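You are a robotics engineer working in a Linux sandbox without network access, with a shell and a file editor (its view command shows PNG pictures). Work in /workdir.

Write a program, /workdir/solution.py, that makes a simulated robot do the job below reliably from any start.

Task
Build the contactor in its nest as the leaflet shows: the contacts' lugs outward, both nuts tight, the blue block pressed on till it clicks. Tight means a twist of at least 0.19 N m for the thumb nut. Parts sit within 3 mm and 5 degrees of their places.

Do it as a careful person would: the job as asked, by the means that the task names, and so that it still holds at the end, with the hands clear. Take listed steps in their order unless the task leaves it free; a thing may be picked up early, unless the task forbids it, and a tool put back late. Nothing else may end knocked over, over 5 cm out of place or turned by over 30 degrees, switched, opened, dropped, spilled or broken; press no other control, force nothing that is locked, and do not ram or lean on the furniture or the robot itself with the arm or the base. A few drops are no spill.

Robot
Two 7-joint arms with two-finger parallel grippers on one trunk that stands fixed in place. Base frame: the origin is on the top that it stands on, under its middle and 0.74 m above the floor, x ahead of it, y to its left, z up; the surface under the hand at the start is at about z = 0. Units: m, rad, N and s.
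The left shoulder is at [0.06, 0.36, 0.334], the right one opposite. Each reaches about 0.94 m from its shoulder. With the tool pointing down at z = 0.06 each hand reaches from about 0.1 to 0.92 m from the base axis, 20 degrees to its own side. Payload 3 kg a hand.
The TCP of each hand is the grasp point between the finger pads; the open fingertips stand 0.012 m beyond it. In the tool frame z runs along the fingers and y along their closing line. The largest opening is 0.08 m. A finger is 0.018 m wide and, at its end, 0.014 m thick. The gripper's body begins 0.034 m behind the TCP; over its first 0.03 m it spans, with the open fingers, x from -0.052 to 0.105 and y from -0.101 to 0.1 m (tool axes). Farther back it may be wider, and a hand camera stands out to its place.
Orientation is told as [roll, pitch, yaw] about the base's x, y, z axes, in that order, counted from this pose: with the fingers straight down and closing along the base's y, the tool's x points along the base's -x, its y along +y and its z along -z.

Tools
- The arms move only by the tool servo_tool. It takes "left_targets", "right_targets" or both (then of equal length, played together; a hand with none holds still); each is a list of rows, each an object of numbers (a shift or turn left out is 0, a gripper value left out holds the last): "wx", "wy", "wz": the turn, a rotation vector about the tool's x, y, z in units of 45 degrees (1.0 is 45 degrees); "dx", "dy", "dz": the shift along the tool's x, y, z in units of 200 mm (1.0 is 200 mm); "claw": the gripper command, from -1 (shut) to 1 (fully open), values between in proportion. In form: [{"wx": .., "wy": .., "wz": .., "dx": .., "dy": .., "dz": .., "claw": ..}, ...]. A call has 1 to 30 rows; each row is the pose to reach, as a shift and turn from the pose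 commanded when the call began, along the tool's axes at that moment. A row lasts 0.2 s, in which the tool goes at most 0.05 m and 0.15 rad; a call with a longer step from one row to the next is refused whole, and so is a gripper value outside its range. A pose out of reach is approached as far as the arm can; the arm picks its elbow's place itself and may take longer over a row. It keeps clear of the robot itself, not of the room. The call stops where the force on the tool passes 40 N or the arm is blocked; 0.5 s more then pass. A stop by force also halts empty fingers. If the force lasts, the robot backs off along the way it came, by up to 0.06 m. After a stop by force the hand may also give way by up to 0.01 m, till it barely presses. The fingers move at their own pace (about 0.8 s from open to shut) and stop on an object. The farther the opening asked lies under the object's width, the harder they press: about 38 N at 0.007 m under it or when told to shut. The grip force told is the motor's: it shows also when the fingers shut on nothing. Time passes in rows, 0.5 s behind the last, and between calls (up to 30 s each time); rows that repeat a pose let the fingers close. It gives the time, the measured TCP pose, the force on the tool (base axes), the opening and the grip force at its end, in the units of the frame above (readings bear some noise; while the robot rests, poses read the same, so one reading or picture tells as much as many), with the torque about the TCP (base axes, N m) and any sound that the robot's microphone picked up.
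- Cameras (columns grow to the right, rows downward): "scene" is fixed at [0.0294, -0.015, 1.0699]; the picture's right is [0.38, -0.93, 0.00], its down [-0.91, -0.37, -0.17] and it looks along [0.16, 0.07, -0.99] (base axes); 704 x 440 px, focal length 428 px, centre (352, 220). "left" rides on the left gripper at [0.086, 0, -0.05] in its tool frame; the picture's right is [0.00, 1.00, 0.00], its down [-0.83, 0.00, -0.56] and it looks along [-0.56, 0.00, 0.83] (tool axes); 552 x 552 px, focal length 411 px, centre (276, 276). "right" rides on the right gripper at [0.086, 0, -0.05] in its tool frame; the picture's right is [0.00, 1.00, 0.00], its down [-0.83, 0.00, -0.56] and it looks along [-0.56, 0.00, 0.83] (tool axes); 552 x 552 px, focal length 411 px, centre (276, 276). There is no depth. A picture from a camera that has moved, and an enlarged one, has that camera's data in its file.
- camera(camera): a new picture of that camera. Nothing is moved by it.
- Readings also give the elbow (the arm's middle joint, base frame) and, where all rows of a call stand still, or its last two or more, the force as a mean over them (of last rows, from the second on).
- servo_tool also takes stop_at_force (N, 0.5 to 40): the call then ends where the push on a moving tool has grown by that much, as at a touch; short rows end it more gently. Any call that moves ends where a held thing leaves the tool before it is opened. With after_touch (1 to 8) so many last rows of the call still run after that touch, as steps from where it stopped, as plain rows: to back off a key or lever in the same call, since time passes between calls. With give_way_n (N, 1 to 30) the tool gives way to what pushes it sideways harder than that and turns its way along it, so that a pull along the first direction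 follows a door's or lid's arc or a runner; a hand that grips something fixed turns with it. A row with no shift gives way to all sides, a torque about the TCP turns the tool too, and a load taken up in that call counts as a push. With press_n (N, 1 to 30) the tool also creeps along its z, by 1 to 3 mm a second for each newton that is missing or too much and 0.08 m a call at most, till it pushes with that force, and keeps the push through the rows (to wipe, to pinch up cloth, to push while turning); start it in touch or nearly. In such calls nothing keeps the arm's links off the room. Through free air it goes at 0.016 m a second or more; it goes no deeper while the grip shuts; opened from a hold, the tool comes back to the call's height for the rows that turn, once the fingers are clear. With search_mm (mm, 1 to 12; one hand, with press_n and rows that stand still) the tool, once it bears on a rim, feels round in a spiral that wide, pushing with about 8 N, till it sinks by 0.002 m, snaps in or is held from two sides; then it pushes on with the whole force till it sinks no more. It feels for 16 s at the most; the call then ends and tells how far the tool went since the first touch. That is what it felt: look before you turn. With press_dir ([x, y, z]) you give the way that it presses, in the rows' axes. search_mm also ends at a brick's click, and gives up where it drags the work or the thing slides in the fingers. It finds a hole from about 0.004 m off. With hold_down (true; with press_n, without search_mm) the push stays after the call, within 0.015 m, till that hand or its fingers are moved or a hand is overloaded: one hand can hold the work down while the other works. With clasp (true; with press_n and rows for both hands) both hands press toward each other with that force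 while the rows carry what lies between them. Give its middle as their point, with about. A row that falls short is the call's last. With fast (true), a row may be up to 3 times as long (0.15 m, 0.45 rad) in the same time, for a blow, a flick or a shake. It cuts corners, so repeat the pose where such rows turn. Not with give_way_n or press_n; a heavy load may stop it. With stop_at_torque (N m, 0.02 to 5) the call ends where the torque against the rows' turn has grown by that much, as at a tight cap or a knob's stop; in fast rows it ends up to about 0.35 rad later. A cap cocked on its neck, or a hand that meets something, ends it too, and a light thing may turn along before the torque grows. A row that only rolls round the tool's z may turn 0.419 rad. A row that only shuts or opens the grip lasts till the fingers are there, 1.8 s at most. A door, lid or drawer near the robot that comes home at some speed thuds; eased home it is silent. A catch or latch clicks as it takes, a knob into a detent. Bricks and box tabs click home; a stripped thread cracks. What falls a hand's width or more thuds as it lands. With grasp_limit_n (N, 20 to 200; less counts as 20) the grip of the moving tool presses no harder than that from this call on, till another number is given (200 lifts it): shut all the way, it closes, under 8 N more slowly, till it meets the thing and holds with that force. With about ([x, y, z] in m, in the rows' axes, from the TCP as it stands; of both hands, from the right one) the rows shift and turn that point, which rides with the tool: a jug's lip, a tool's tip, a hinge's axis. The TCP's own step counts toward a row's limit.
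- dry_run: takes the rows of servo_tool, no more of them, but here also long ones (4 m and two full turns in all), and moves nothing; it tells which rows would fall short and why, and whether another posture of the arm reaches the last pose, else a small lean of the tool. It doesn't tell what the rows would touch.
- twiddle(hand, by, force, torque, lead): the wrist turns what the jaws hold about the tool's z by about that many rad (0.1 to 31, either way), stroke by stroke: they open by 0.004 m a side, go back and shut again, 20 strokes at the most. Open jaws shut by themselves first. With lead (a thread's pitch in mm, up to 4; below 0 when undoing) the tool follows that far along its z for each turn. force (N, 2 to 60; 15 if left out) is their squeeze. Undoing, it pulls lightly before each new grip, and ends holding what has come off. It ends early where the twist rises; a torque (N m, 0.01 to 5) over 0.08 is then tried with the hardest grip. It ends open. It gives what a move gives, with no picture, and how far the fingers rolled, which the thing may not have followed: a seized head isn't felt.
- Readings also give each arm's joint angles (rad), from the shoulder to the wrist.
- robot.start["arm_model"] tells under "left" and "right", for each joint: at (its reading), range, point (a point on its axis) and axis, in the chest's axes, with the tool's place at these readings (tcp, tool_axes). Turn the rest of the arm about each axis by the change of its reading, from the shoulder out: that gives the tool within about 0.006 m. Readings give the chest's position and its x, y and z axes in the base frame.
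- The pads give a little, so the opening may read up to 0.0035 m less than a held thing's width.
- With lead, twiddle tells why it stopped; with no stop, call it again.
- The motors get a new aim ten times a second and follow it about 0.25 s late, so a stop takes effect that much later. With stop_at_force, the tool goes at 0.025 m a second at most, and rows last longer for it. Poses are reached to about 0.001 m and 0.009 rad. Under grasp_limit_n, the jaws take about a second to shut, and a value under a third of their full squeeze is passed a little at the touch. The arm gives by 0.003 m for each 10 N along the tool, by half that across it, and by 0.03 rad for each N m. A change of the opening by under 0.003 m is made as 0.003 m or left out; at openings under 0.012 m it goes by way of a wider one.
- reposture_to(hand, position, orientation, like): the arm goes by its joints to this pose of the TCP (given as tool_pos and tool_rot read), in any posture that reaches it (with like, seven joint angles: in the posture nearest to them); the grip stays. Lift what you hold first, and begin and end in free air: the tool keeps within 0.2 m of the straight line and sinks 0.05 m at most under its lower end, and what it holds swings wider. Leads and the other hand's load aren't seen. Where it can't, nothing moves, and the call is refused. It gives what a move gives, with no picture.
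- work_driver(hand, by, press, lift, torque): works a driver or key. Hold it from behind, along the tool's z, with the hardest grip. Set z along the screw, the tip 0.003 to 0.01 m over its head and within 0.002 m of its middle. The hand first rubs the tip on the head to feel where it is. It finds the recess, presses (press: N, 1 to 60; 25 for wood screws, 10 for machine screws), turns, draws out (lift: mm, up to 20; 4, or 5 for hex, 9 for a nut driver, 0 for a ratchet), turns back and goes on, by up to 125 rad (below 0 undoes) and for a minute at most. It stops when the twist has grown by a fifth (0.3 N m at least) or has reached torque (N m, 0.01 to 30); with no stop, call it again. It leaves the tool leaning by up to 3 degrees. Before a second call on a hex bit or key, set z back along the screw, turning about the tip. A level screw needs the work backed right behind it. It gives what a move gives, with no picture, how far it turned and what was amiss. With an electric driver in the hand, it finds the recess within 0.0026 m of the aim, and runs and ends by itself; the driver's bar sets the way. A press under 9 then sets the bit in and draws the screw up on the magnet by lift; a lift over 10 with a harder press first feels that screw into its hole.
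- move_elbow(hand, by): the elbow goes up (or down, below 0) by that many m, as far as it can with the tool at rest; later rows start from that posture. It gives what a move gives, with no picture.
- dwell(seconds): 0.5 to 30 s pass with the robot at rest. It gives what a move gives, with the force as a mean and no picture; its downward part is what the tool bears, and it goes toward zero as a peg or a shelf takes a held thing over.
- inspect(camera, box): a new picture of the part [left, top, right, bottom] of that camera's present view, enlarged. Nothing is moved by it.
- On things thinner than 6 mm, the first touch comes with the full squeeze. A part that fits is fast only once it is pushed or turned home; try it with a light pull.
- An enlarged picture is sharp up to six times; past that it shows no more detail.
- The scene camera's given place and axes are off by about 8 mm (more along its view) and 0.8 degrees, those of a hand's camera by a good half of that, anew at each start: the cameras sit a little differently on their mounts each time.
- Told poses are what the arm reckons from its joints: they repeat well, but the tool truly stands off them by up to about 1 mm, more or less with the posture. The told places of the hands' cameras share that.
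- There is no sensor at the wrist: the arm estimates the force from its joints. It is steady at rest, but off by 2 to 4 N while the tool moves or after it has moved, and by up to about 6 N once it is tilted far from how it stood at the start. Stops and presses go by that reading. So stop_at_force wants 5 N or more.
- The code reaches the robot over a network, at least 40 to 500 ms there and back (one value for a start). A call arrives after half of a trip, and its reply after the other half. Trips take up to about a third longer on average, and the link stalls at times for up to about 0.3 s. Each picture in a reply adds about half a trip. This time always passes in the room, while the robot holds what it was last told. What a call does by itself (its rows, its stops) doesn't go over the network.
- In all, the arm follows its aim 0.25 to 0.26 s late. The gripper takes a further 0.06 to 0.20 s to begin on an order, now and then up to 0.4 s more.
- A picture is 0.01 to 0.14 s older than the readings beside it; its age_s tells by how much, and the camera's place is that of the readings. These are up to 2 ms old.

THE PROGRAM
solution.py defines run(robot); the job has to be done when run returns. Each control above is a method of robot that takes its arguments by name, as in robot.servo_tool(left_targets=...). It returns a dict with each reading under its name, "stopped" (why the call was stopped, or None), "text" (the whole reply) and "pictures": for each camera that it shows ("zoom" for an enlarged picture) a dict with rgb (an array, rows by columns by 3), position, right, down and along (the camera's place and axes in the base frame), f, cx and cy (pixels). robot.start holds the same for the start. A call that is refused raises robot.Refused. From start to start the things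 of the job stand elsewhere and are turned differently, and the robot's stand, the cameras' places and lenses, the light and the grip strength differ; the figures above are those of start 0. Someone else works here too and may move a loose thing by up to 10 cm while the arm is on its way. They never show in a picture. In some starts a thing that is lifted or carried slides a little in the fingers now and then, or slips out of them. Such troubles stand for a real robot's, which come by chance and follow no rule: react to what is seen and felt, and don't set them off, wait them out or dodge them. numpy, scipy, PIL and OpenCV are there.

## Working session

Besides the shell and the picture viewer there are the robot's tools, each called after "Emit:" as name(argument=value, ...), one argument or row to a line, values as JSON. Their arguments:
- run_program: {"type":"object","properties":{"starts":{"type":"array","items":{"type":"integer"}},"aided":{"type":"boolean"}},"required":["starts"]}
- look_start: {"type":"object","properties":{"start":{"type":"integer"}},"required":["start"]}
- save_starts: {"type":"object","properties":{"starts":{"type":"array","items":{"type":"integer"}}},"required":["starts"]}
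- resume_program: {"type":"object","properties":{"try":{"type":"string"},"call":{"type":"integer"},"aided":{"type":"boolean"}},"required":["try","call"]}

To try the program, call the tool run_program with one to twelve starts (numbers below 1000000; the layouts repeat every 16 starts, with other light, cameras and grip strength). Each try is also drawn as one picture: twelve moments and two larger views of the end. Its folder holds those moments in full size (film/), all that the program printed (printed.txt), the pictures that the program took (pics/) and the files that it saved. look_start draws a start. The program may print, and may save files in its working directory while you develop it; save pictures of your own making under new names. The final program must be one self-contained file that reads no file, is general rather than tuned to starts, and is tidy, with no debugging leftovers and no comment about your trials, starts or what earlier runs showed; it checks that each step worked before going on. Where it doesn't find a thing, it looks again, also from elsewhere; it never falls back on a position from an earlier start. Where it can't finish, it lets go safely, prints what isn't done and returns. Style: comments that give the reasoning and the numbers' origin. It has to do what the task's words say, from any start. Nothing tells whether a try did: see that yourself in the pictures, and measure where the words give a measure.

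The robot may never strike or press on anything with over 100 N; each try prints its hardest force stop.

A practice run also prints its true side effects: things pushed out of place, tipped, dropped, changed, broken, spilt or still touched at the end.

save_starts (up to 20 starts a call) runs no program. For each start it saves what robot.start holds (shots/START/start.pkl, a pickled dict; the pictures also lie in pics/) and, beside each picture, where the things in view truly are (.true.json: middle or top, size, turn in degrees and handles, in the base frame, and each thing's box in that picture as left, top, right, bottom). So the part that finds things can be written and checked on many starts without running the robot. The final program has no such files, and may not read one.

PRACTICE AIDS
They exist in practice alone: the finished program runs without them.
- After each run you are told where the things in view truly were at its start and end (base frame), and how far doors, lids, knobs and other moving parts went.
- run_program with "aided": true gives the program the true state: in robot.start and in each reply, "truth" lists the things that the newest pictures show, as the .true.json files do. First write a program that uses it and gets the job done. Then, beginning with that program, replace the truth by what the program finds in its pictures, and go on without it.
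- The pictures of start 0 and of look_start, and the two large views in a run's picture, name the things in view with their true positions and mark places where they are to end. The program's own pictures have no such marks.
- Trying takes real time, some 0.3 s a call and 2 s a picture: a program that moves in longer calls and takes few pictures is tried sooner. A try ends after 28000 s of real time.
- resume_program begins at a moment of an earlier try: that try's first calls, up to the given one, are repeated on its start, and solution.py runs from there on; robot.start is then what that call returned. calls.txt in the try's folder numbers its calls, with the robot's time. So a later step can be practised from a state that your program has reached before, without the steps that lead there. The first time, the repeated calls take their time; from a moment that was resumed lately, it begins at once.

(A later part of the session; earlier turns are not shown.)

Emit:
run_program(
  starts=[0,2,9,10,11,12,13,15,14,4,6,7],
  aided=true,
)

```text
start 0: the program ran to its end; ended at 1626 s after 788 calls; force stops 0; side effects: none; picture: runs/027_start0/film.png
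truly, at the start (base frame, m): magnet coil middle [0.3, 0.317, 0.014], turned -12.0 degrees; return spring middle [0.442, 0.133, 0.007], turned -48.0 degrees; contact carrier middle [0.239, 0.444, 0.02], turned 132.0 degrees; contact bridge middle [0.369, -0.081, 0.006], turned 96.0 degrees; contact bridge middle [0.366, -0.15, 0.006], turned -35.0 degrees; contact bridge middle [0.251, -0.18, 0.006], turned 157.0 degrees; terminal rail middle [0.078, 0.163, 0.011], turned 91.0 degrees; fixed contact middle [0.12, 0.059, 0.01], turned 20.0 degrees; fixed contact middle [0.181, -0.248, 0.01], turned 59.0 degrees; fixed contact middle [0.154, -0.035, 0.01], turned -130.0 degrees; terminal rail middle [0.382, 0.448, 0.011], turned 160.0 degrees; fixed contact middle [0.396, 0.031, 0.01], turned 64.0 degrees; fixed contact middle [0.301, 0.011, 0.01], turned 18.0 degrees; fixed contact middle [0.335, -0.288, 0.01], turned 68.0 degrees; arc chute middle [0.412, 0.276, 0.02], turned 110.0 degrees; thumb nut middle [0.097, -0.078, 0.007], turned -80.0 degrees
truly, at the end (base frame, m): contact bridge middle [0.301, 0.151, 0.089], turned 90.0 degrees; contact bridge middle [0.3, 0.18, 0.089], turned -90.0 degrees; terminal rail middle [0.271, 0.15, 0.077], turned 90.0 degrees; fixed contact middle [0.27, 0.12, 0.086], turned -90.0 degrees; fixed contact middle [0.269, 0.18, 0.086], turned -91.0 degrees; fixed contact middle [0.27, 0.15, 0.086], turned -90.0 degrees; terminal rail middle [0.33, 0.151, 0.077], turned 90.0 degrees; fixed contact middle [0.331, 0.151, 0.085], turned 90.0 degrees; fixed contact middle [0.331, 0.121, 0.085], turned 91.0 degrees; fixed contact middle [0.331, 0.181, 0.085], turned 90.0 degrees; arc chute middle [0.3, 0.15, 0.095], turned 90.0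 degrees; thumb nut middle [0.3, 0.208, 0.115], turned -141.0 degrees; thumb nut middle [0.3, 0.092, 0.115], turned 89.0 degrees; auxiliary block middle [0.3, 0.15, 0.121], turned -90.0 degrees
Setback: no clear way with the contact
BUILT

start 2: the program ran to its end; ended at 158 s after 108 calls; force stops 0; side effects: none; picture: runs/027_start2/film.png
truly, at the start (base frame, m): magnet coil middle [0.417, 0.327, 0.014], turned -18.0 degrees; return spring middle [0.394, 0.081, 0.007], turned -88.0 degrees; contact carrier middle [0.108, 0.214, 0.02], turned 100.0 degrees; contact bridge middle [0.448, -0.237, 0.006], turned 48.0 degrees; contact bridge middle [0.343, -0.218, 0.006], turned 97.0 degrees; contact bridge middle [0.188, -0.266, 0.006], turned 83.0 degrees; terminal rail middle [0.227, 0.334, 0.011], turned 110.0 degrees; fixed contact middle [0.178, 0.109, 0.01], turned -171.0 degrees; fixed contact middle [0.136, 0.015, 0.01], turned -167.0 degrees; fixed contact middle [0.407, -0.122, 0.01], turned -145.0 degrees; terminal rail middle [0.251, 0.204, 0.011], turned 166.0 degrees; fixed contact middle [0.255, -0.377, 0.01], turned 102.0 degrees; fixed contact middle [0.184, -0.207, 0.01], turned -129.0 degrees; fixed contact middle [0.405, -0.068, 0.01], turned 75.0 degrees; arc chute middle [0.39, 0.199, 0.02], turned 60.0 degrees; thumb nut middle [0.523, -0.242, 0.007], turned -80.0 degrees
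truly, at the end (base frame, m): magnet coil middle [0.301, 0.05, 0.026], turned 0.0 degrees; return spring middle [0.394, 0.081, 0.007], turned -88.0 degrees; contact carrier middle [0.108, 0.214, 0.02], turned 100.0 degrees; contact bridge middle [0.448, -0.237, 0.006], turned 48.0 degrees; contact bridge middle [0.343, -0.218, 0.006], turned 97.0 degrees; contact bridge middle [0.188, -0.266, 0.006], turned 83.0 degrees; terminal rail middle [0.227, 0.334, 0.011], turned 110.0 degrees; fixed contact middle [0.178, 0.109, 0.01], turned -171.0 degrees; fixed contact middle [0.136, 0.015, 0.01], turned -167.0 degrees; fixed contact middle [0.407, -0.122, 0.01], turned -145.0 degrees; terminal rail middle [0.251, 0.204, 0.011], turned 166.0 degrees; fixed contact middle [0.255, -0.377, 0.01], turned 102.0 degrees; fixed contact middle [0.184, -0.207, 0.01], turned -129.0 degrees; fixed contact middle [0.422, -0.079, 0.01], turned 65.0 degrees; arc chute middle [0.39, 0.199, 0.02], turned 60.0 degrees; thumb nut middle [0.523, -0.242, 0.007], turned -80.0 degrees
Setback: the left arm stopped on its way: stopped in row 5 (left hand): the held thing left the tool; the commanded pose is now the measured one
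Setback: the coil has slipped out of the fingers
  File "solution.py", line 1937, in add_part
    self.recover() if self.plan else self.carry_out(self.next_plan(step))
  File "solution.py", line 1908, in recover
    self.search([plan.part.kind], [(max(arm.aim[0, 3], 0.16), arm.aim[1, 3], 0.35), *STATIONS])
  File "solution.py", line 1434, in search
    view = next(looks, None)
  File "solution.py", line 1347, in survey
    arm = self.arms[y < 0]
TypeError: list indices must be integers or slices, not numpy.bool

start 9: the program ran to its end; ended at 1326 s after 679 calls; force stops 0; side effects: none; picture: runs/027_start9/film.png
truly, at the start (base frame, m): magnet coil middle [0.457, -0.114, 0.014], turned -99.0 degrees; return spring middle [0.362, -0.184, 0.007], turned 97.0 degrees; contact carrier middle [0.259, 0.202, 0.02], turned -38.0 degrees; contact bridge middle [0.305, -0.23, 0.006], turned -115.0 degrees; contact bridge middle [0.211, -0.243, 0.006], turned 21.0 degrees; terminal rail middle [0.138, 0.201, 0.011], turned 87.0 degrees; fixed contact middle [0.172, 0.051, 0.01], turned 178.0 degrees; fixed contact middle [0.19, -0.439, 0.01], turned 163.0 degrees; terminal rail middle [0.335, 0.329, 0.011], turned 19.0 degrees; fixed contact middle [0.356, -0.297, 0.01], turned -168.0 degrees; fixed contact middle [0.173, -0.113, 0.01], turned 16.0 degrees; fixed contact middle [0.416, 0.001, 0.01], turned -81.0 degrees; arc chute middle [0.421, 0.186, 0.02], turned -13.0 degrees; thumb nut middle [0.13, -0.144, 0.007], turned 175.0 degrees; thumb nut middle [0.248, -0.322, 0.007], turned 82.0 degrees; auxiliary block middle [0.348, -0.427, 0.013], turned -165.0 degrees
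truly, at the end (base frame, m): magnet coil middle [0.301, -0.05, 0.026], turned -180.0 degrees; return spring middle [0.3, -0.049, 0.047], turned 67.0 degrees; contact bridge middle [0.301, -0.02, 0.089], turned -90.0 degrees; terminal rail middle [0.271, -0.049, 0.077], turned 90.0 degrees; fixed contact middle [0.331, -0.049, 0.085], turned 90.0 degrees; fixed contact middle [0.331, -0.02, 0.085], turned 89.0 degrees; fixed contact middle [0.27, -0.019, 0.086], turned -90.0 degrees; terminal rail middle [0.33, -0.049, 0.077], turned 90.0 degrees; fixed contact middle [0.27, -0.079, 0.086], turned -91.0 degrees; fixed contact middle [0.27, -0.049, 0.086], turned -90.0 degrees; fixed contact middle [0.33, -0.079, 0.085], turned 90.0 degrees; arc chute middle [0.3, -0.05, 0.095], turned -91.0 degrees; thumb nut middle [0.3, -0.108, 0.115], turned 114.0 degrees; thumb nut middle [0.3, 0.008, 0.115], turned 16.0 degrees; auxiliary block middle [0.3, -0.05, 0.121], turned -90.0 degrees
BUILT

start 10: the program ran to its end; ended at 1282 s after 699 calls; force stops 0; side effects: none; picture: runs/027_start10/film.png
truly, at the start (base frame, m): magnet coil middle [0.418, 0.032, 0.014], turned -177.0 degrees; return spring middle [0.28, 0.155, 0.007], turned 118.0 degrees; contact carrier middle [0.277, 0.074, 0.02], turned -168.0 degrees; contact bridge middle [0.439, -0.238, 0.006], turned 51.0 degrees; contact bridge middle [0.429, -0.122, 0.006], turned 136.0 degrees; contact bridge middle [0.279, -0.232, 0.006], turned -65.0 degrees; terminal rail middle [0.227, 0.29, 0.011], turned -63.0 degrees; fixed contact middle [0.397, -0.409, 0.01], turned -54.0 degrees; terminal rail middle [0.432, 0.158, 0.011], turned -75.0 degrees; fixed contact middle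 [0.337, -0.235, 0.01], turned -27.0 degrees; fixed contact middle [0.445, -0.022, 0.01], turned -91.0 degrees; fixed contact middle [0.376, -0.158, 0.01], turned 171.0 degrees; arc chute middle [0.144, 0.16, 0.02], turned 166.0 degrees; thumb nut middle [0.302, -0.379, 0.007], turned 162.0 degrees; thumb nut middle [0.403, -0.329, 0.007], turned -61.0 degrees; auxiliary block middle [0.228, -0.354, 0.013], turned 144.0 degrees
truly, at the end (base frame, m): contact bridge middle [0.3, -0.08, 0.089], turned 87.0 degrees; contact bridge middle [0.3, -0.051, 0.089], turned 88.0 degrees; contact bridge middle [0.301, -0.02, 0.089], turned -91.0 degrees; terminal rail middle [0.27, -0.049, 0.077], turned -90.0 degrees; fixed contact middle [0.331, -0.05, 0.085], turned 88.0 degrees; fixed contact middle [0.33, -0.08, 0.085], turned 88.0 degrees; fixed contact middle [0.269, -0.019, 0.086], turned -91.0 degrees; terminal rail middle [0.33, -0.05, 0.077], turned -90.0 degrees; fixed contact middle [0.268, -0.049, 0.086], turned -92.0 degrees; fixed contact middle [0.268, -0.079, 0.086], turned -91.0 degrees; fixed contact middle [0.331, -0.02, 0.085], turned 89.0 degrees; arc chute middle [0.3, -0.049, 0.095], turned 90.0 degrees; thumb nut middle [0.3, -0.108, 0.115], turned 115.0 degrees; thumb nut middle [0.3, 0.008, 0.115], turned -103.0 degrees; auxiliary block middle [0.3, -0.049, 0.121], turned 89.0 degrees
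Setback: no clear way with the block
BUILT

start 11: the program ran to its end; ended at 1538 s after 769 calls; force stops 0; side effects: none; picture: runs/027_start11/film.png
truly, at the start (base frame, m): magnet coil middle [0.476, 0.292, 0.014], turned 36.0 degrees; return spring middle [0.397, -0.068, 0.007], turned -177.0 degrees; contact carrier middle [0.391, 0.334, 0.02], turned 71.0 degrees; contact bridge middle [0.213, -0.179, 0.006], turned -129.0 degrees; contact bridge middle [0.207, -0.283, 0.006], turned 57.0 degrees; contact bridge middle [0.298, -0.263, 0.006], turned -151.0 degrees; terminal rail middle [0.267, 0.204, 0.011], turned 67.0 degrees; fixed contact middle [0.399, -0.379, 0.01], turned 137.0 degrees; fixed contact middle [0.438, -0.278, 0.01], turned 97.0 degrees; fixed contact middle [0.113, 0.035, 0.01], turned -104.0 degrees; terminal rail middle [0.076, 0.225, 0.011], turned 6.0 degrees; fixed contact middle [0.125, -0.042, 0.01], turned 26.0 degrees; fixed contact middle [0.274, -0.192, 0.01], turned -162.0 degrees; fixed contact middle [0.17, -0.031, 0.01], turned -176.0 degrees; arc chute middle [0.39, 0.109, 0.02], turned -123.0 degrees; thumb nut middle [0.256, -0.448, 0.007], turned 113.0 degrees
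truly, at the end (base frame, m): return spring middle [0.25, 0.001, 0.047], turned 113.0 degrees; contact bridge middle [0.25, -0.03, 0.089], turned -90.0 degrees; contact bridge middle [0.25, 0.03, 0.089], turned 90.0 degrees; contact bridge middle [0.25, 0.0, 0.089], turned -90.0 degrees; terminal rail middle [0.28, 0.0, 0.077], turned 90.0 degrees; fixed contact middle [0.219, 0.03, 0.085], turned -91.0 degrees; fixed contact middle [0.281, 0.03, 0.086], turned 89.0 degrees; fixed contact middle [0.219, -0.031, 0.085], turned -90.0 degrees; terminal rail middle [0.22, -0.001, 0.077], turned 90.0 degrees; fixed contact middle [0.281, 0.0, 0.086], turned 89.0 degrees; fixed contact middle [0.281, -0.029, 0.086], turned 91.0 degrees; fixed contact middle [0.22, 0.0, 0.085], turned -90.0 degrees; arc chute middle [0.25, -0.001, 0.095], turned -90.0 degrees; thumb nut middle [0.25, 0.058, 0.115], turned 32.0 degrees; thumb nut middle [0.25, -0.058, 0.115], turned 27.0 degrees; auxiliary block middle [0.25, -0.001, 0.121], turned 90.0 degrees
Setback: the left arm stopped on its way: it fell short
BUILT

start 12: the program ran to its end; ended at 684 s after 492 calls; force stops 0; side effects: none; picture: runs/027_start12/film.png
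truly, at the start (base frame, m): magnet coil middle [0.227, 0.343, 0.014], turned -10.0 degrees; return spring middle [0.387, 0.367, 0.007], turned 37.0 degrees; contact carrier middle [0.26, 0.523, 0.02], turned -18.0 degrees; contact bridge middle [0.213, 0.064, 0.006], turned 38.0 degrees; contact bridge middle [0.374, 0.295, 0.006], turned -130.0 degrees; contact bridge middle [0.01, -0.087, 0.006], turned 167.0 degrees; terminal rail middle [0.282, 0.376, 0.011], turned -88.0 degrees; fixed contact middle [0.46, 0.02, 0.01], turned -51.0 degrees; fixed contact middle [0.177, 0.175, 0.01], turned -124.0 degrees; fixed contact middle [0.318, -0.104, 0.01], turned 69.0 degrees; terminal rail middle [0.382, 0.508, 0.011], turned 120.0 degrees; fixed contact middle [0.354, -0.16, 0.01], turned -83.0 degrees; fixed contact middle [0.138, -0.114, 0.01], turned -101.0 degrees; fixed contact middle [0.415, -0.076, 0.01], turned 153.0 degrees; arc chute middle [0.461, 0.279, 0.02], turned 92.0 degrees; thumb nut middle [0.116, -0.009, 0.007], turned -88.0 degrees
truly, at the end (base frame, m): magnet coil middle [0.3, 0.15, 0.026], turned -90.0 degrees; contact carrier middle [0.3, 0.15, 0.074], turned -90.0 degrees; contact bridge middle [0.157, 0.001, 0.006], turned 35.0 degrees; contact bridge middle [0.374, 0.295, 0.006], turned -130.0 degrees; contact bridge middle [0.01, -0.087, 0.006], turned 167.0 degrees; terminal rail middle [0.269, 0.15, 0.077], turned -90.0 degrees; fixed contact middle [0.268, 0.119, 0.086], turned -90.0 degrees; fixed contact middle [0.268, 0.149, 0.086], turned -90.0 degrees; fixed contact middle [0.33, 0.15, 0.086], turned 89.0 degrees; terminal rail middle [0.33, 0.15, 0.077], turned 90.0 degrees; fixed contact middle [0.269, 0.179, 0.086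], turned -89.0 degrees; fixed contact middle [0.331, 0.179, 0.086], turned 90.0 degrees; fixed contact middle [0.33, 0.119, 0.086], turned 89.0 degrees; arc chute middle [0.481, -0.199, 0.02], turned 90.0 degrees; thumb nut middle [0.116, -0.009, 0.007], turned -88.0 degrees; auxiliary block middle [0.362, -0.018, 0.013], turned -84.0 degrees
Setback: the right arm stopped on its way: stopped in row 6 (right hand): the held thing left the tool; the commanded pose is now the measured one
  File "solution.py", line 1937, in add_part
    self.recover() if self.plan else self.carry_out(self.next_plan(step))
  File "solution.py", line 1908, in recover
    self.search([plan.part.kind], [(max(arm.aim[0, 3], 0.16), arm.aim[1, 3], 0.35), *STATIONS])
  File "solution.py", line 1434, in search
    view = next(looks, None)
  File "solution.py", line 1347, in survey
    arm = self.arms[y < 0]
TypeError: list indices must be integers or slices, not numpy.bool

start 13: the program ran to its end; ended at 694 s after 550 calls; force stops 0; side effects: none; picture: runs/027_start13/film.png
truly, at the start (base frame, m): magnet coil middle [0.253, 0.105, 0.014], turned 87.0 degrees; return spring middle [0.358, -0.195, 0.007], turned -79.0 degrees; contact carrier middle [0.097, 0.189, 0.02], turned 87.0 degrees; contact bridge middle [0.289, -0.269, 0.006], turned 112.0 degrees; contact bridge middle [0.113, -0.151, 0.006], turned -147.0 degrees; contact bridge middle [0.45, -0.435, 0.006], turned 23.0 degrees; terminal rail middle [0.435, 0.297, 0.011], turned -36.0 degrees; fixed contact middle [0.111, -0.051, 0.01], turned -71.0 degrees; fixed contact middle [0.128, 0.038, 0.01], turned 18.0 degrees; fixed contact middle [0.42, -0.14, 0.01], turned -36.0 degrees; terminal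 rail middle [0.205, -0.013, 0.011], turned -87.0 degrees; fixed contact middle [0.421, 0.007, 0.01], turned -106.0 degrees; fixed contact middle [0.16, -0.246, 0.01], turned 93.0 degrees; fixed contact middle [0.235, -0.433, 0.01], turned 18.0 degrees; arc chute middle [0.352, 0.151, 0.02], turned -58.0 degrees; thumb nut middle [0.22, -0.18, 0.007], turned -162.0 degrees
truly, at the end (base frame, m): magnet coil middle [0.301, -0.05, 0.026], turned 90.0 degrees; return spring middle [0.3, -0.049, 0.047], turned -69.0 degrees; contact carrier middle [0.3, -0.05, 0.074], turned 90.0 degrees; contact bridge middle [0.29, -0.268, 0.006], turned 128.0 degrees; contact bridge middle [0.113, -0.151, 0.006], turned -147.0 degrees; contact bridge middle [0.45, -0.435, 0.006], turned 23.0 degrees; terminal rail middle [0.27, -0.05, 0.077], turned -90.0 degrees; fixed contact middle [0.331, -0.08, 0.086], turned 90.0 degrees; fixed contact middle [0.332, -0.05, 0.086], turned 90.0 degrees; terminal rail middle [0.331, -0.05, 0.077], turned -90.0 degrees; fixed contact middle [0.332, -0.021, 0.086], turned 90.0 degrees; fixed contact middle [0.268, -0.02, 0.086], turned -90.0 degrees; arc chute middle [0.352, 0.151, 0.02], turned -58.0 degrees; thumb nut middle [0.394, -0.287, 0.007], turned -148.0 degrees; auxiliary block middle [0.526, -0.375, 0.013], turned 158.0 degrees; magnet frame middle [0.3, -0.05, 0.063], turned -90.0 degrees
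Setback: the spot for the contact is not bare
Setback: the left arm stopped on its way: stopped in row 4 (left hand): the held thing left the tool; the commanded pose is now the measured one
  File "solution.py", line 1937, in add_part
    self.recover() if self.plan else self.carry_out(self.next_plan(step))
  File "solution.py", line 1908, in recover
    self.search([plan.part.kind], [(max(arm.aim[0, 3], 0.16), arm.aim[1, 3], 0.35), *STATIONS])
  File "solution.py", line 1434, in search
    view = next(looks, None)
  File "solution.py", line 1347, in survey
    arm = self.arms[y < 0]
TypeError: list indices must be integers or slices, not numpy.bool

start 15: the program did not end by itself; ended at 112 s after 65 calls; force stops 0; side effects: none; picture: runs/027_start15/film.png
truly, at the start (base frame, m): magnet coil middle [0.359, 0.233, 0.014], turned 73.0 degrees; return spring middle [0.506, 0.366, 0.007], turned -43.0 degrees; contact carrier middle [0.288, 0.372, 0.02], turned 83.0 degrees; contact bridge middle [0.391, 0.01, 0.006], turned -124.0 degrees; contact bridge middle [0.37, -0.076, 0.006], turned -172.0 degrees; contact bridge middle [0.114, 0.047, 0.006], turned 44.0 degrees; terminal rail middle [0.275, 0.529, 0.011], turned 146.0 degrees; fixed contact middle [0.273, -0.306, 0.01], turned 25.0 degrees; fixed contact middle [0.447, -0.077, 0.01], turned -99.0 degrees; fixed contact middle [0.201, 0.078, 0.01], turned -113.0 degrees; terminal rail middle [0.166, 0.243, 0.011], turned -74.0 degrees; fixed contact middle [0.503, -0.257, 0.01], turned -95.0 degrees; fixed contact middle [0.182, -0.148, 0.01], turned 104.0 degrees; arc chute middle [0.45, 0.208, 0.02], turned -70.0 degrees; thumb nut middle [0.254, -0.233, 0.007],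 turned 53.0 degrees; thumb nut middle [0.136, -0.009, 0.007], turned 111.0 degrees
truly, at the end (base frame, m): magnet coil middle [0.359, 0.233, 0.014], turned 73.0 degrees; contact carrier middle [0.288, 0.372, 0.02], turned 83.0 degrees; contact bridge middle [0.391, 0.01, 0.006], turned -124.0 degrees; contact bridge middle [0.37, -0.076, 0.006], turned -172.0 degrees; contact bridge middle [0.114, 0.047, 0.006], turned 44.0 degrees; terminal rail middle [0.275, 0.529, 0.011], turned 146.0 degrees; fixed contact middle [0.273, -0.306, 0.01], turned 25.0 degrees; fixed contact middle [0.447, -0.077, 0.01], turned -99.0 degrees; fixed contact middle [0.201, 0.078, 0.01], turned -113.0 degrees; terminal rail middle [0.166, 0.243, 0.011], turned -74.0 degrees; fixed contact middle [0.503, -0.257, 0.01], turned -95.0 degrees; fixed contact middle [0.182, -0.148, 0.01], turned 104.0 degrees; fixed contact middle [0.438, -0.23, 0.01], turned 73.0 degrees; arc chute middle [0.45, 0.208, 0.02], turned -70.0 degrees; thumb nut middle [0.136, -0.009, 0.007], turned 111.0 degrees; auxiliary block middle [0.454, 0.02, 0.013], turned 83.0 degrees

start 14: the program ran to its end; ended at 477 s after 301 calls; force stops 0; side effects: none; picture: runs/027_start14/film.png
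truly, at the start (base frame, m): magnet coil middle [0.117, 0.179, 0.014], turned 12.0 degrees; return spring middle [0.192, 0.367, 0.007], turned 1.0 degrees; contact carrier middle [0.273, 0.288, 0.02], turned 66.0 degrees; contact bridge middle [0.116, 0.012, 0.006], turned -19.0 degrees; contact bridge middle [0.2, 0.211, 0.006], turned 30.0 degrees; contact bridge middle [0.385, -0.058, 0.006], turned 20.0 degrees; terminal rail middle [0.276, 0.483, 0.011], turned 34.0 degrees; fixed contact middle [0.315, -0.12, 0.01], turned -117.0 degrees; fixed contact middle [0.404, 0.138, 0.01], turned 59.0 degrees; fixed contact middle [0.271, -0.258, 0.01], turned 0.0 degrees; terminal rail middle [0.326, 0.375, 0.011], turned 4.0 degrees; fixed contact middle [0.368, 0.251, 0.01], turned -82.0 degrees; fixed contact middle [0.385, -0.133, 0.01], turned 40.0 degrees; fixed contact middle [0.356, -0.281, 0.01], turned 66.0 degrees; arc chute middle [0.45, 0.263, 0.02], turned -95.0 degrees; thumb nut middle [0.37, -0.223, 0.007], turned -166.0 degrees
truly, at the end (base frame, m): magnet coil middle [0.3, 0.101, 0.026], turned 0.0 degrees; contact carrier middle [0.3, 0.1, 0.074], turned 90.0 degrees; contact bridge middle [0.116, 0.012, 0.006], turned -19.0 degrees; contact bridge middle [0.18, -0.001, 0.006], turned 0.0 degrees; contact bridge middle [0.385, -0.058, 0.006], turned 20.0 degrees; terminal rail middle [0.343, 0.517, 0.011], turned 33.0 degrees; fixed contact middle [0.315, -0.12, 0.01], turned -117.0 degrees; fixed contact middle [0.183, -0.081, 0.01], turned 60.0 degrees; fixed contact middle [0.271, -0.258, 0.01], turned 0.0 degrees; terminal rail middle [0.27, 0.1, 0.077], turned 90.0 degrees; fixed contact middle [0.368, 0.251, 0.01], turned -82.0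 degrees; fixed contact middle [0.385, -0.133, 0.01], turned 40.0 degrees; fixed contact middle [0.356, -0.281, 0.01], turned 66.0 degrees; arc chute middle [0.45, 0.263, 0.02], turned -95.0 degrees; thumb nut middle [0.37, -0.223, 0.007], turned -166.0 degrees; thumb nut middle [0.206, -0.266, 0.007], turned -85.0 degrees
Setback: the fingers met something over the rail
  File "solution.py", line 1937, in add_part
    self.recover() if self.plan else self.carry_out(self.next_plan(step))
  File "solution.py", line 1908, in recover
    self.search([plan.part.kind], [(max(arm.aim[0, 3], 0.16), arm.aim[1, 3], 0.35), *STATIONS])
  File "solution.py", line 1434, in search
    view = next(looks, None)
  File "solution.py", line 1347, in survey
    arm = self.arms[y < 0]
TypeError: list indices must be integers or slices, not numpy.bool

start 4: the program ran to its end; ended at 1664 s after 943 calls; force stops 0; side effects: none; picture: runs/027_start4/film.png
truly, at the start (base frame, m): magnet coil middle [0.458, 0.103, 0.014], turned -66.0 degrees; return spring middle [0.426, 0.015, 0.007], turned -73.0 degrees; contact carrier middle [0.26, 0.304, 0.02], turned -75.0 degrees; contact bridge middle [0.224, -0.189, 0.006], turned 115.0 degrees; contact bridge middle [0.246, -0.261, 0.006], turned 107.0 degrees; contact bridge middle [0.404, -0.061, 0.006], turned -109.0 degrees; terminal rail middle [0.055, 0.173, 0.011], turned -83.0 degrees; fixed contact middle [0.191, -0.314, 0.01], turned -128.0 degrees; fixed contact middle [0.474, -0.121, 0.01], turned -88.0 degrees; fixed contact middle [0.31, -0.106, 0.01], turned 130.0 degrees; terminal rail middle [0.216, 0.421, 0.011], turned -31.0 degrees; fixed contact middle [0.145, -0.084, 0.01], turned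 -143.0 degrees; fixed contact middle [0.132, 0.039, 0.01], turned 147.0 degrees; fixed contact middle [0.472, -0.057, 0.01], turned 45.0 degrees; arc chute middle [0.391, 0.371, 0.02], turned -156.0 degrees; thumb nut middle [0.086, -0.197, 0.007], turned -88.0 degrees
truly, at the end (base frame, m): magnet coil middle [0.3, 0.101, 0.026], turned 0.0 degrees; return spring middle [0.301, 0.1, 0.047], turned -85.0 degrees; contact carrier middle [0.3, 0.101, 0.074], turned -90.0 degrees; contact bridge middle [0.3, 0.131, 0.089], turned 90.0 degrees; contact bridge middle [0.3, 0.101, 0.089], turned 91.0 degrees; contact bridge middle [0.301, 0.071, 0.089], turned -90.0 degrees; terminal rail middle [0.33, 0.101, 0.077], turned -90.0 degrees; fixed contact middle [0.332, 0.131, 0.086], turned 91.0 degrees; fixed contact middle [0.269, 0.13, 0.085], turned -89.0 degrees; fixed contact middle [0.332, 0.071, 0.086], turned 91.0 degrees; terminal rail middle [0.27, 0.1, 0.077], turned -90.0 degrees; fixed contact middle [0.269, 0.07, 0.085], turned -90.0 degrees; fixed contact middle [0.331, 0.101, 0.086], turned 90.0 degrees; fixed contact middle [0.269, 0.1, 0.085], turned -90.0 degrees; arc chute middle [0.3, 0.1, 0.095], turned -90.0 degrees; thumb nut middle [0.3, 0.158, 0.115], turned 31.0 degrees
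Setback: the right arm stopped on its way: stopped in row 4 (right hand): the held thing left the tool; the commanded pose is now the measured one
Setback: the left arm stopped on its way: stopped in row 4 (left hand): the held thing left the tool; the commanded pose is now the measured one
Setback: the left arm stopped on its way: stopped in row 4 (left hand): the held thing left the tool; the commanded pose is now the measured one
Setback: the left arm stopped on its way: stopped in row 5 (left hand): the held thing left the tool; the commanded pose is now the measured one
BUILT

start 6: the program ran to its end; ended at 1516 s after 823 calls; force stops 0; side effects: none; picture: runs/027_start6/film.png
truly, at the start (base frame, m): magnet coil middle [0.027, 0.215, 0.014], turned -93.0 degrees; return spring middle [0.446, 0.031, 0.007], turned -146.0 degrees; contact carrier middle [0.186, 0.1, 0.02], turned 85.0 degrees; contact bridge middle [0.47, -0.196, 0.006], turned 12.0 degrees; contact bridge middle [0.456, -0.063, 0.006], turned -68.0 degrees; contact bridge middle [0.238, -0.321, 0.006], turned 19.0 degrees; terminal rail middle [0.422, 0.122, 0.011], turned 8.0 degrees; fixed contact middle [0.352, -0.267, 0.01], turned -164.0 degrees; fixed contact middle [0.206, 0.003, 0.01], turned 58.0 degrees; fixed contact middle [0.211, -0.141, 0.01], turned -133.0 degrees; terminal rail middle [0.43, 0.352, 0.011], turned -93.0 degrees; fixed contact middle [0.304, -0.343, 0.01], turned 4.0 degrees; fixed contact middle [0.414, -0.32, 0.01], turned -173.0 degrees; fixed contact middle [0.151, -0.071, 0.01], turned 151.0 degrees; arc chute middle [0.404, 0.211, 0.02], turned -161.0 degrees; thumb nut middle [0.471, -0.343, 0.007], turned 4.0 degrees
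truly, at the end (base frame, m): contact carrier middle [0.3, 0.0, 0.074], turned 90.0 degrees; contact bridge middle [0.301, 0.0, 0.089], turned -90.0 degrees; contact bridge middle [0.301, 0.03, 0.089], turned -90.0 degrees; contact bridge middle [0.301, -0.03, 0.089], turned 90.0 degrees; terminal rail middle [0.271, 0.0, 0.077], turned 90.0 degrees; fixed contact middle [0.27, 0.0, 0.086], turned -90.0 degrees; fixed contact middle [0.331, -0.001, 0.085], turned 90.0 degrees; fixed contact middle [0.27, -0.03, 0.086], turned -90.0 degrees; terminal rail middle [0.33, -0.001, 0.077], turned -90.0 degrees; fixed contact middle [0.331, -0.03, 0.085], turned 90.0 degrees; fixed contact middle [0.27, 0.029, 0.086], turned -90.0 degrees; fixed contact middle [0.33, 0.029, 0.085], turned 90.0 degrees; arc chute middle [0.3, 0.0, 0.095], turned -90.0 degrees; thumb nut middle [0.3, 0.058, 0.115], turned -38.0 degrees; thumb nut middle [0.3, -0.058, 0.115], turned -63.0 degrees; auxiliary block middle [0.3, 0.0, 0.121], turned 90.0 degrees
Setback: the left arm stopped on its way: stopped in row 5 (left hand): the held thing left the tool; the commanded pose is now the measured one
Setback: the left arm stopped on its way: stopped in row 8 (left hand): the held thing left the tool; the commanded pose is now the measured one
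Setback: the right arm stopped on its way: stopped in row 4 (right hand): the held thing left the tool; the commanded pose is now the measured one
Setback: the right arm stopped on its way: stopped in row 7 (right hand): the held thing left the tool; the commanded pose is now the measured one
BUILT

start 7: the program ran to its end; ended at 1468 s after 734 calls; force stops 0; side effects: none; picture: runs/027_start7/film.png
truly, at the start (base frame, m): magnet coil middle [0.29, 0.213, 0.014], turned 29.0 degrees; return spring middle [0.144, 0.272, 0.007], turned 133.0 degrees; contact carrier middle [0.138, 0.17, 0.02], turned 20.0 degrees; contact bridge middle [0.191, -0.173, 0.006], turned 18.0 degrees; contact bridge middle [0.459, -0.131, 0.006], turned -51.0 degrees; contact bridge middle [0.444, 0.089, 0.006], turned 93.0 degrees; terminal rail middle [0.262, 0.373, 0.011], turned -90.0 degrees; fixed contact middle [0.201, -0.01, 0.01], turned -168.0 degrees; fixed contact middle [0.507, -0.352, 0.01], turned -89.0 degrees; fixed contact middle [0.445, 0.017, 0.01], turned -165.0 degrees; terminal rail middle [0.416, 0.394, 0.011], turned -160.0 degrees; fixed contact middle [0.387, -0.165, 0.01], turned 0.0 degrees; fixed contact middle [0.384, 0.069, 0.01], turned 1.0 degrees; fixed contact middle [0.15, 0.097, 0.01], turned 130.0 degrees; arc chute middle [0.439, 0.185, 0.02], turned -78.0 degrees; thumb nut middle [0.213, -0.102, 0.007], turned -96.0 degrees
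truly, at the end (base frame, m): terminal rail middle [0.271, 0.051, 0.077], turned -90.0 degrees; fixed contact middle [0.27, 0.051, 0.086], turned -90.0 degrees; fixed contact middle [0.27, 0.081, 0.086], turned -90.0 degrees; fixed contact middle [0.332, 0.02, 0.085], turned 90.0 degrees; terminal rail middle [0.33, 0.05, 0.077], turned -90.0 degrees; fixed contact middle [0.332, 0.05, 0.085], turned 90.0 degrees; fixed contact middle [0.27, 0.021, 0.086], turned -91.0 degrees; fixed contact middle [0.332, 0.08, 0.085], turned 90.0 degrees; arc chute middle [0.301, 0.051, 0.095], turned -90.0 degrees; thumb nut middle [0.3, 0.108, 0.115], turned -152.0 degrees; thumb nut middle [0.3, -0.008, 0.115], turned -2.0 degrees; auxiliary block middle [0.301, 0.051, 0.121], turned 90.0 degrees
Setback: the left arm stopped on its way: stopped in row 11 (left hand): the held thing left the tool; the commanded pose is now the measured one
Setback: the spot for the carrier is not bare
Setback: the right arm stopped on its way: stopped in row 14 (right hand): the held thing left the tool; the commanded pose is now the measured one
BUILT
```

```bash
cd /workdir; cut -c1-900 runs/027_start15/dev.log | tail; cat runs/027_start15/printed.txt | tail -5; tail -3 runs/027_start15/calls.txt; for s in 0 9 10 11 4 6 7; do tail -1 runs/027_start$s/dev.log; done; cat > dev/c.sh <<'EOF'
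#!/bin/bash
# c.sh RUN pattern before after [nth]
n=$(grep -n "$2" /workdir/runs/$1/dev.log | sed -n "${5:-1}p" | cut -d: -f1)
sed -n "$((n-$3)),$((n+$4))p" /workdir/runs/$1/dev.log | grep -v checkpoint | sed 's/\[servo_tool stopped: stopped in row \([0-9]*\) ([a-z]* hand): the force on the tool changed.*/[touch \1]/; s/  */ /g; s/frame sup//' | cut -c1-${W:-160}; echo
EOF
chmod +x dev/c.sh; dev/c.sh 027_start2 "left the tool" 4 22
```

```text
  35    short 2.8 1.2 -0.6 -0.1 -0.0 0.1 at (204,134,262) 162d [-0.29, -0.414, 1.517, 2.255, 0.506, 0.972, 1.225]
  38    short 2.0 -1.6 0.2 -0.1 -0.2 0.1 at (263,55,205) -128d [-0.091, -0.15, 1.218, 2.496, 0.218, 0.712, 0.04]
  39    short 2.0 -1.6 0.2 -0.1 -0.2 0.1 at (263,55,205) -128d [-0.091, -0.15, 1.218, 2.496, 0.218, 0.712, 0.04]
  42    short -1.5 -1.7 -0.8 0.2 -0.2 0.2 at (368,30,262) -47d [0.021, -0.099, 0.876, 2.339, 0.096, 0.866, -1.482]
  43    short -1.5 -1.7 -0.8 0.2 -0.2 0.2 at (368,30,262) -47d [0.021, -0.099, 0.876, 2.339, 0.096, 0.867, -1.482]
  46    short -1.9 1.2 -0.6 0.1 -0.1 0.3 at (351,136,204) 33d [0.124, 0.405, 0.956, 2.091, -0.44, 0.857, -2.374]
  47    short -1.9 1.2 -0.6 0.1 -0.1 0.3 at (351,136,204) 33d [0.124, 0.405, 0.956, 2.091, -0.44, 0.857, -2.374]
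  48 gauge right -1.7 -2.0 -2.6 0.0 -0.3 -0.1 frame 299.8 101.0 -0.1 0.0 -0.0 89.8 nest 0.0 0.1 -0.0 -0.0 0.0 -0.0
  54    short -0.2 -1.6 -0.8 0.1 0.3 -0.3 at (215,48,262) -148d [0.117, -0.913, 0.986, 2.73, 0.792, 1.171, 1.056]
  55    short -0.2 -1.6 -0.8 0.1 0.3 -0.3 at (215,48,262) -148d [0.117, -0.913, 0.986, 2.73, 0.792, 1.171, 1.056]
63 107.0 s dry_run
64 111.3 s servo_tool
65 111.7 s camera
 788 END real 1472 cpu 131
 679 END real 1263 cpu 108
 699 END real 1203 cpu 107
 769 END real 1412 cpu 134
 943 END real 1555 cpu 159
 823 END real 1410 cpu 129
 734 END real 1347 cpu 119
 71 short 0.2 -2.0 0.5 -0.1 -0.0 0.3 at (419,-75,26) 75d tilt 15 [0.808, 0.644, 0.11, 1.988, -0.415, 0.721, -0.592]
 72 took -0.2 0.4 0.3 -0.5 -0.1 -0.6 z -0.2 sup 0.90 open 2.0 pic 28
 73 short 0.2 -2.4 0.3 -0.0 -0.0 0.3 at (420,-75,65) 75d tilt 15 [0.792, 0.555, 0.133, 2.012, -0.391, 0.784, -0.618]
 74 short 0.2 -2.4 0.3 -0.1 -0.0 0.3 at (420,-75,65) 75d tilt 15 [0.792, 0.553, 0.133, 2.012, -0.391, 0.784, -0.618]
 76 [servo_tool stopped: stopped in row 5 (left hand): the held thing left the tool; the commanded pose is now the ]
 76 >> Setback: the left arm stopped on its way: stopped in row 5 (left hand): the held thing left the tool; the commanded pose is now the measured one
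 76 RECOVER at (473,-108,65) 61d tilt 15 gripping False
 79 new contact (420,-81,-0) 65d rest 0 pic 29
 80 PICK coil left (418,327,-0) 72d w 42 hand (412,329,34) 162d -> (0,0,12) -90d drop 0.0 rest 0 0
 83 gone coil (418,327,-0) 72d pic 30
 83 new coil (439,389,0) 71d rest 0 pic 30
 84 PICK coil left (439,389,0) 71d w 42 hand (434,391,34) 161d -> (0,0,12) -90d drop 0.0 rest 0 0
 87 gone coil (439,389,0) 71d pic 31
 87 new coil (444,404,0) 71d rest 0 pic 31
 88 PICK coil left (444,404,0) 71d w 42 hand (446,409,34) 71d -> (0,0,12) 0d drop 0.0 rest 0 0
 95 took 0.3 0.3 0.1 -0.0 0.1 0.2 z 0.1 sup 0.87 open 41.7 pic 33
 99 held 0.4 0.4 0.2 -0.0 0.2 0.3 sup 0.75 open 41.7 pic 34
 99 off -1.0 -0.1 47.3 -0.2 0.2 0.2  0.81 F [1.4, -0.2, -0.4]
 101 held 0.5 0.3 0.2 -0.0 0.3 0.3 sup 0.71 open 41.7 pic 35
 101 off 0.1 0.1 41.6 -0.2 0.2 0.1  0.83 F [1.5, -1.0, -0.2]
 103 held 0.5 0.3 0.2 -0.1 0.5 0.3 sup 0.73 open 41.7 pic 36
 103 off -0.0 0.1 36.3 -0.2 0.4 0.1  0.78 F [0.7, 0.0, -1.0]
 104 [servo_tool stopped: stopped in row 19 (left hand): the held thing left the tool; the commanded pose is now the]
 105 >> Setback: the coil has slipped out of the fingers
```

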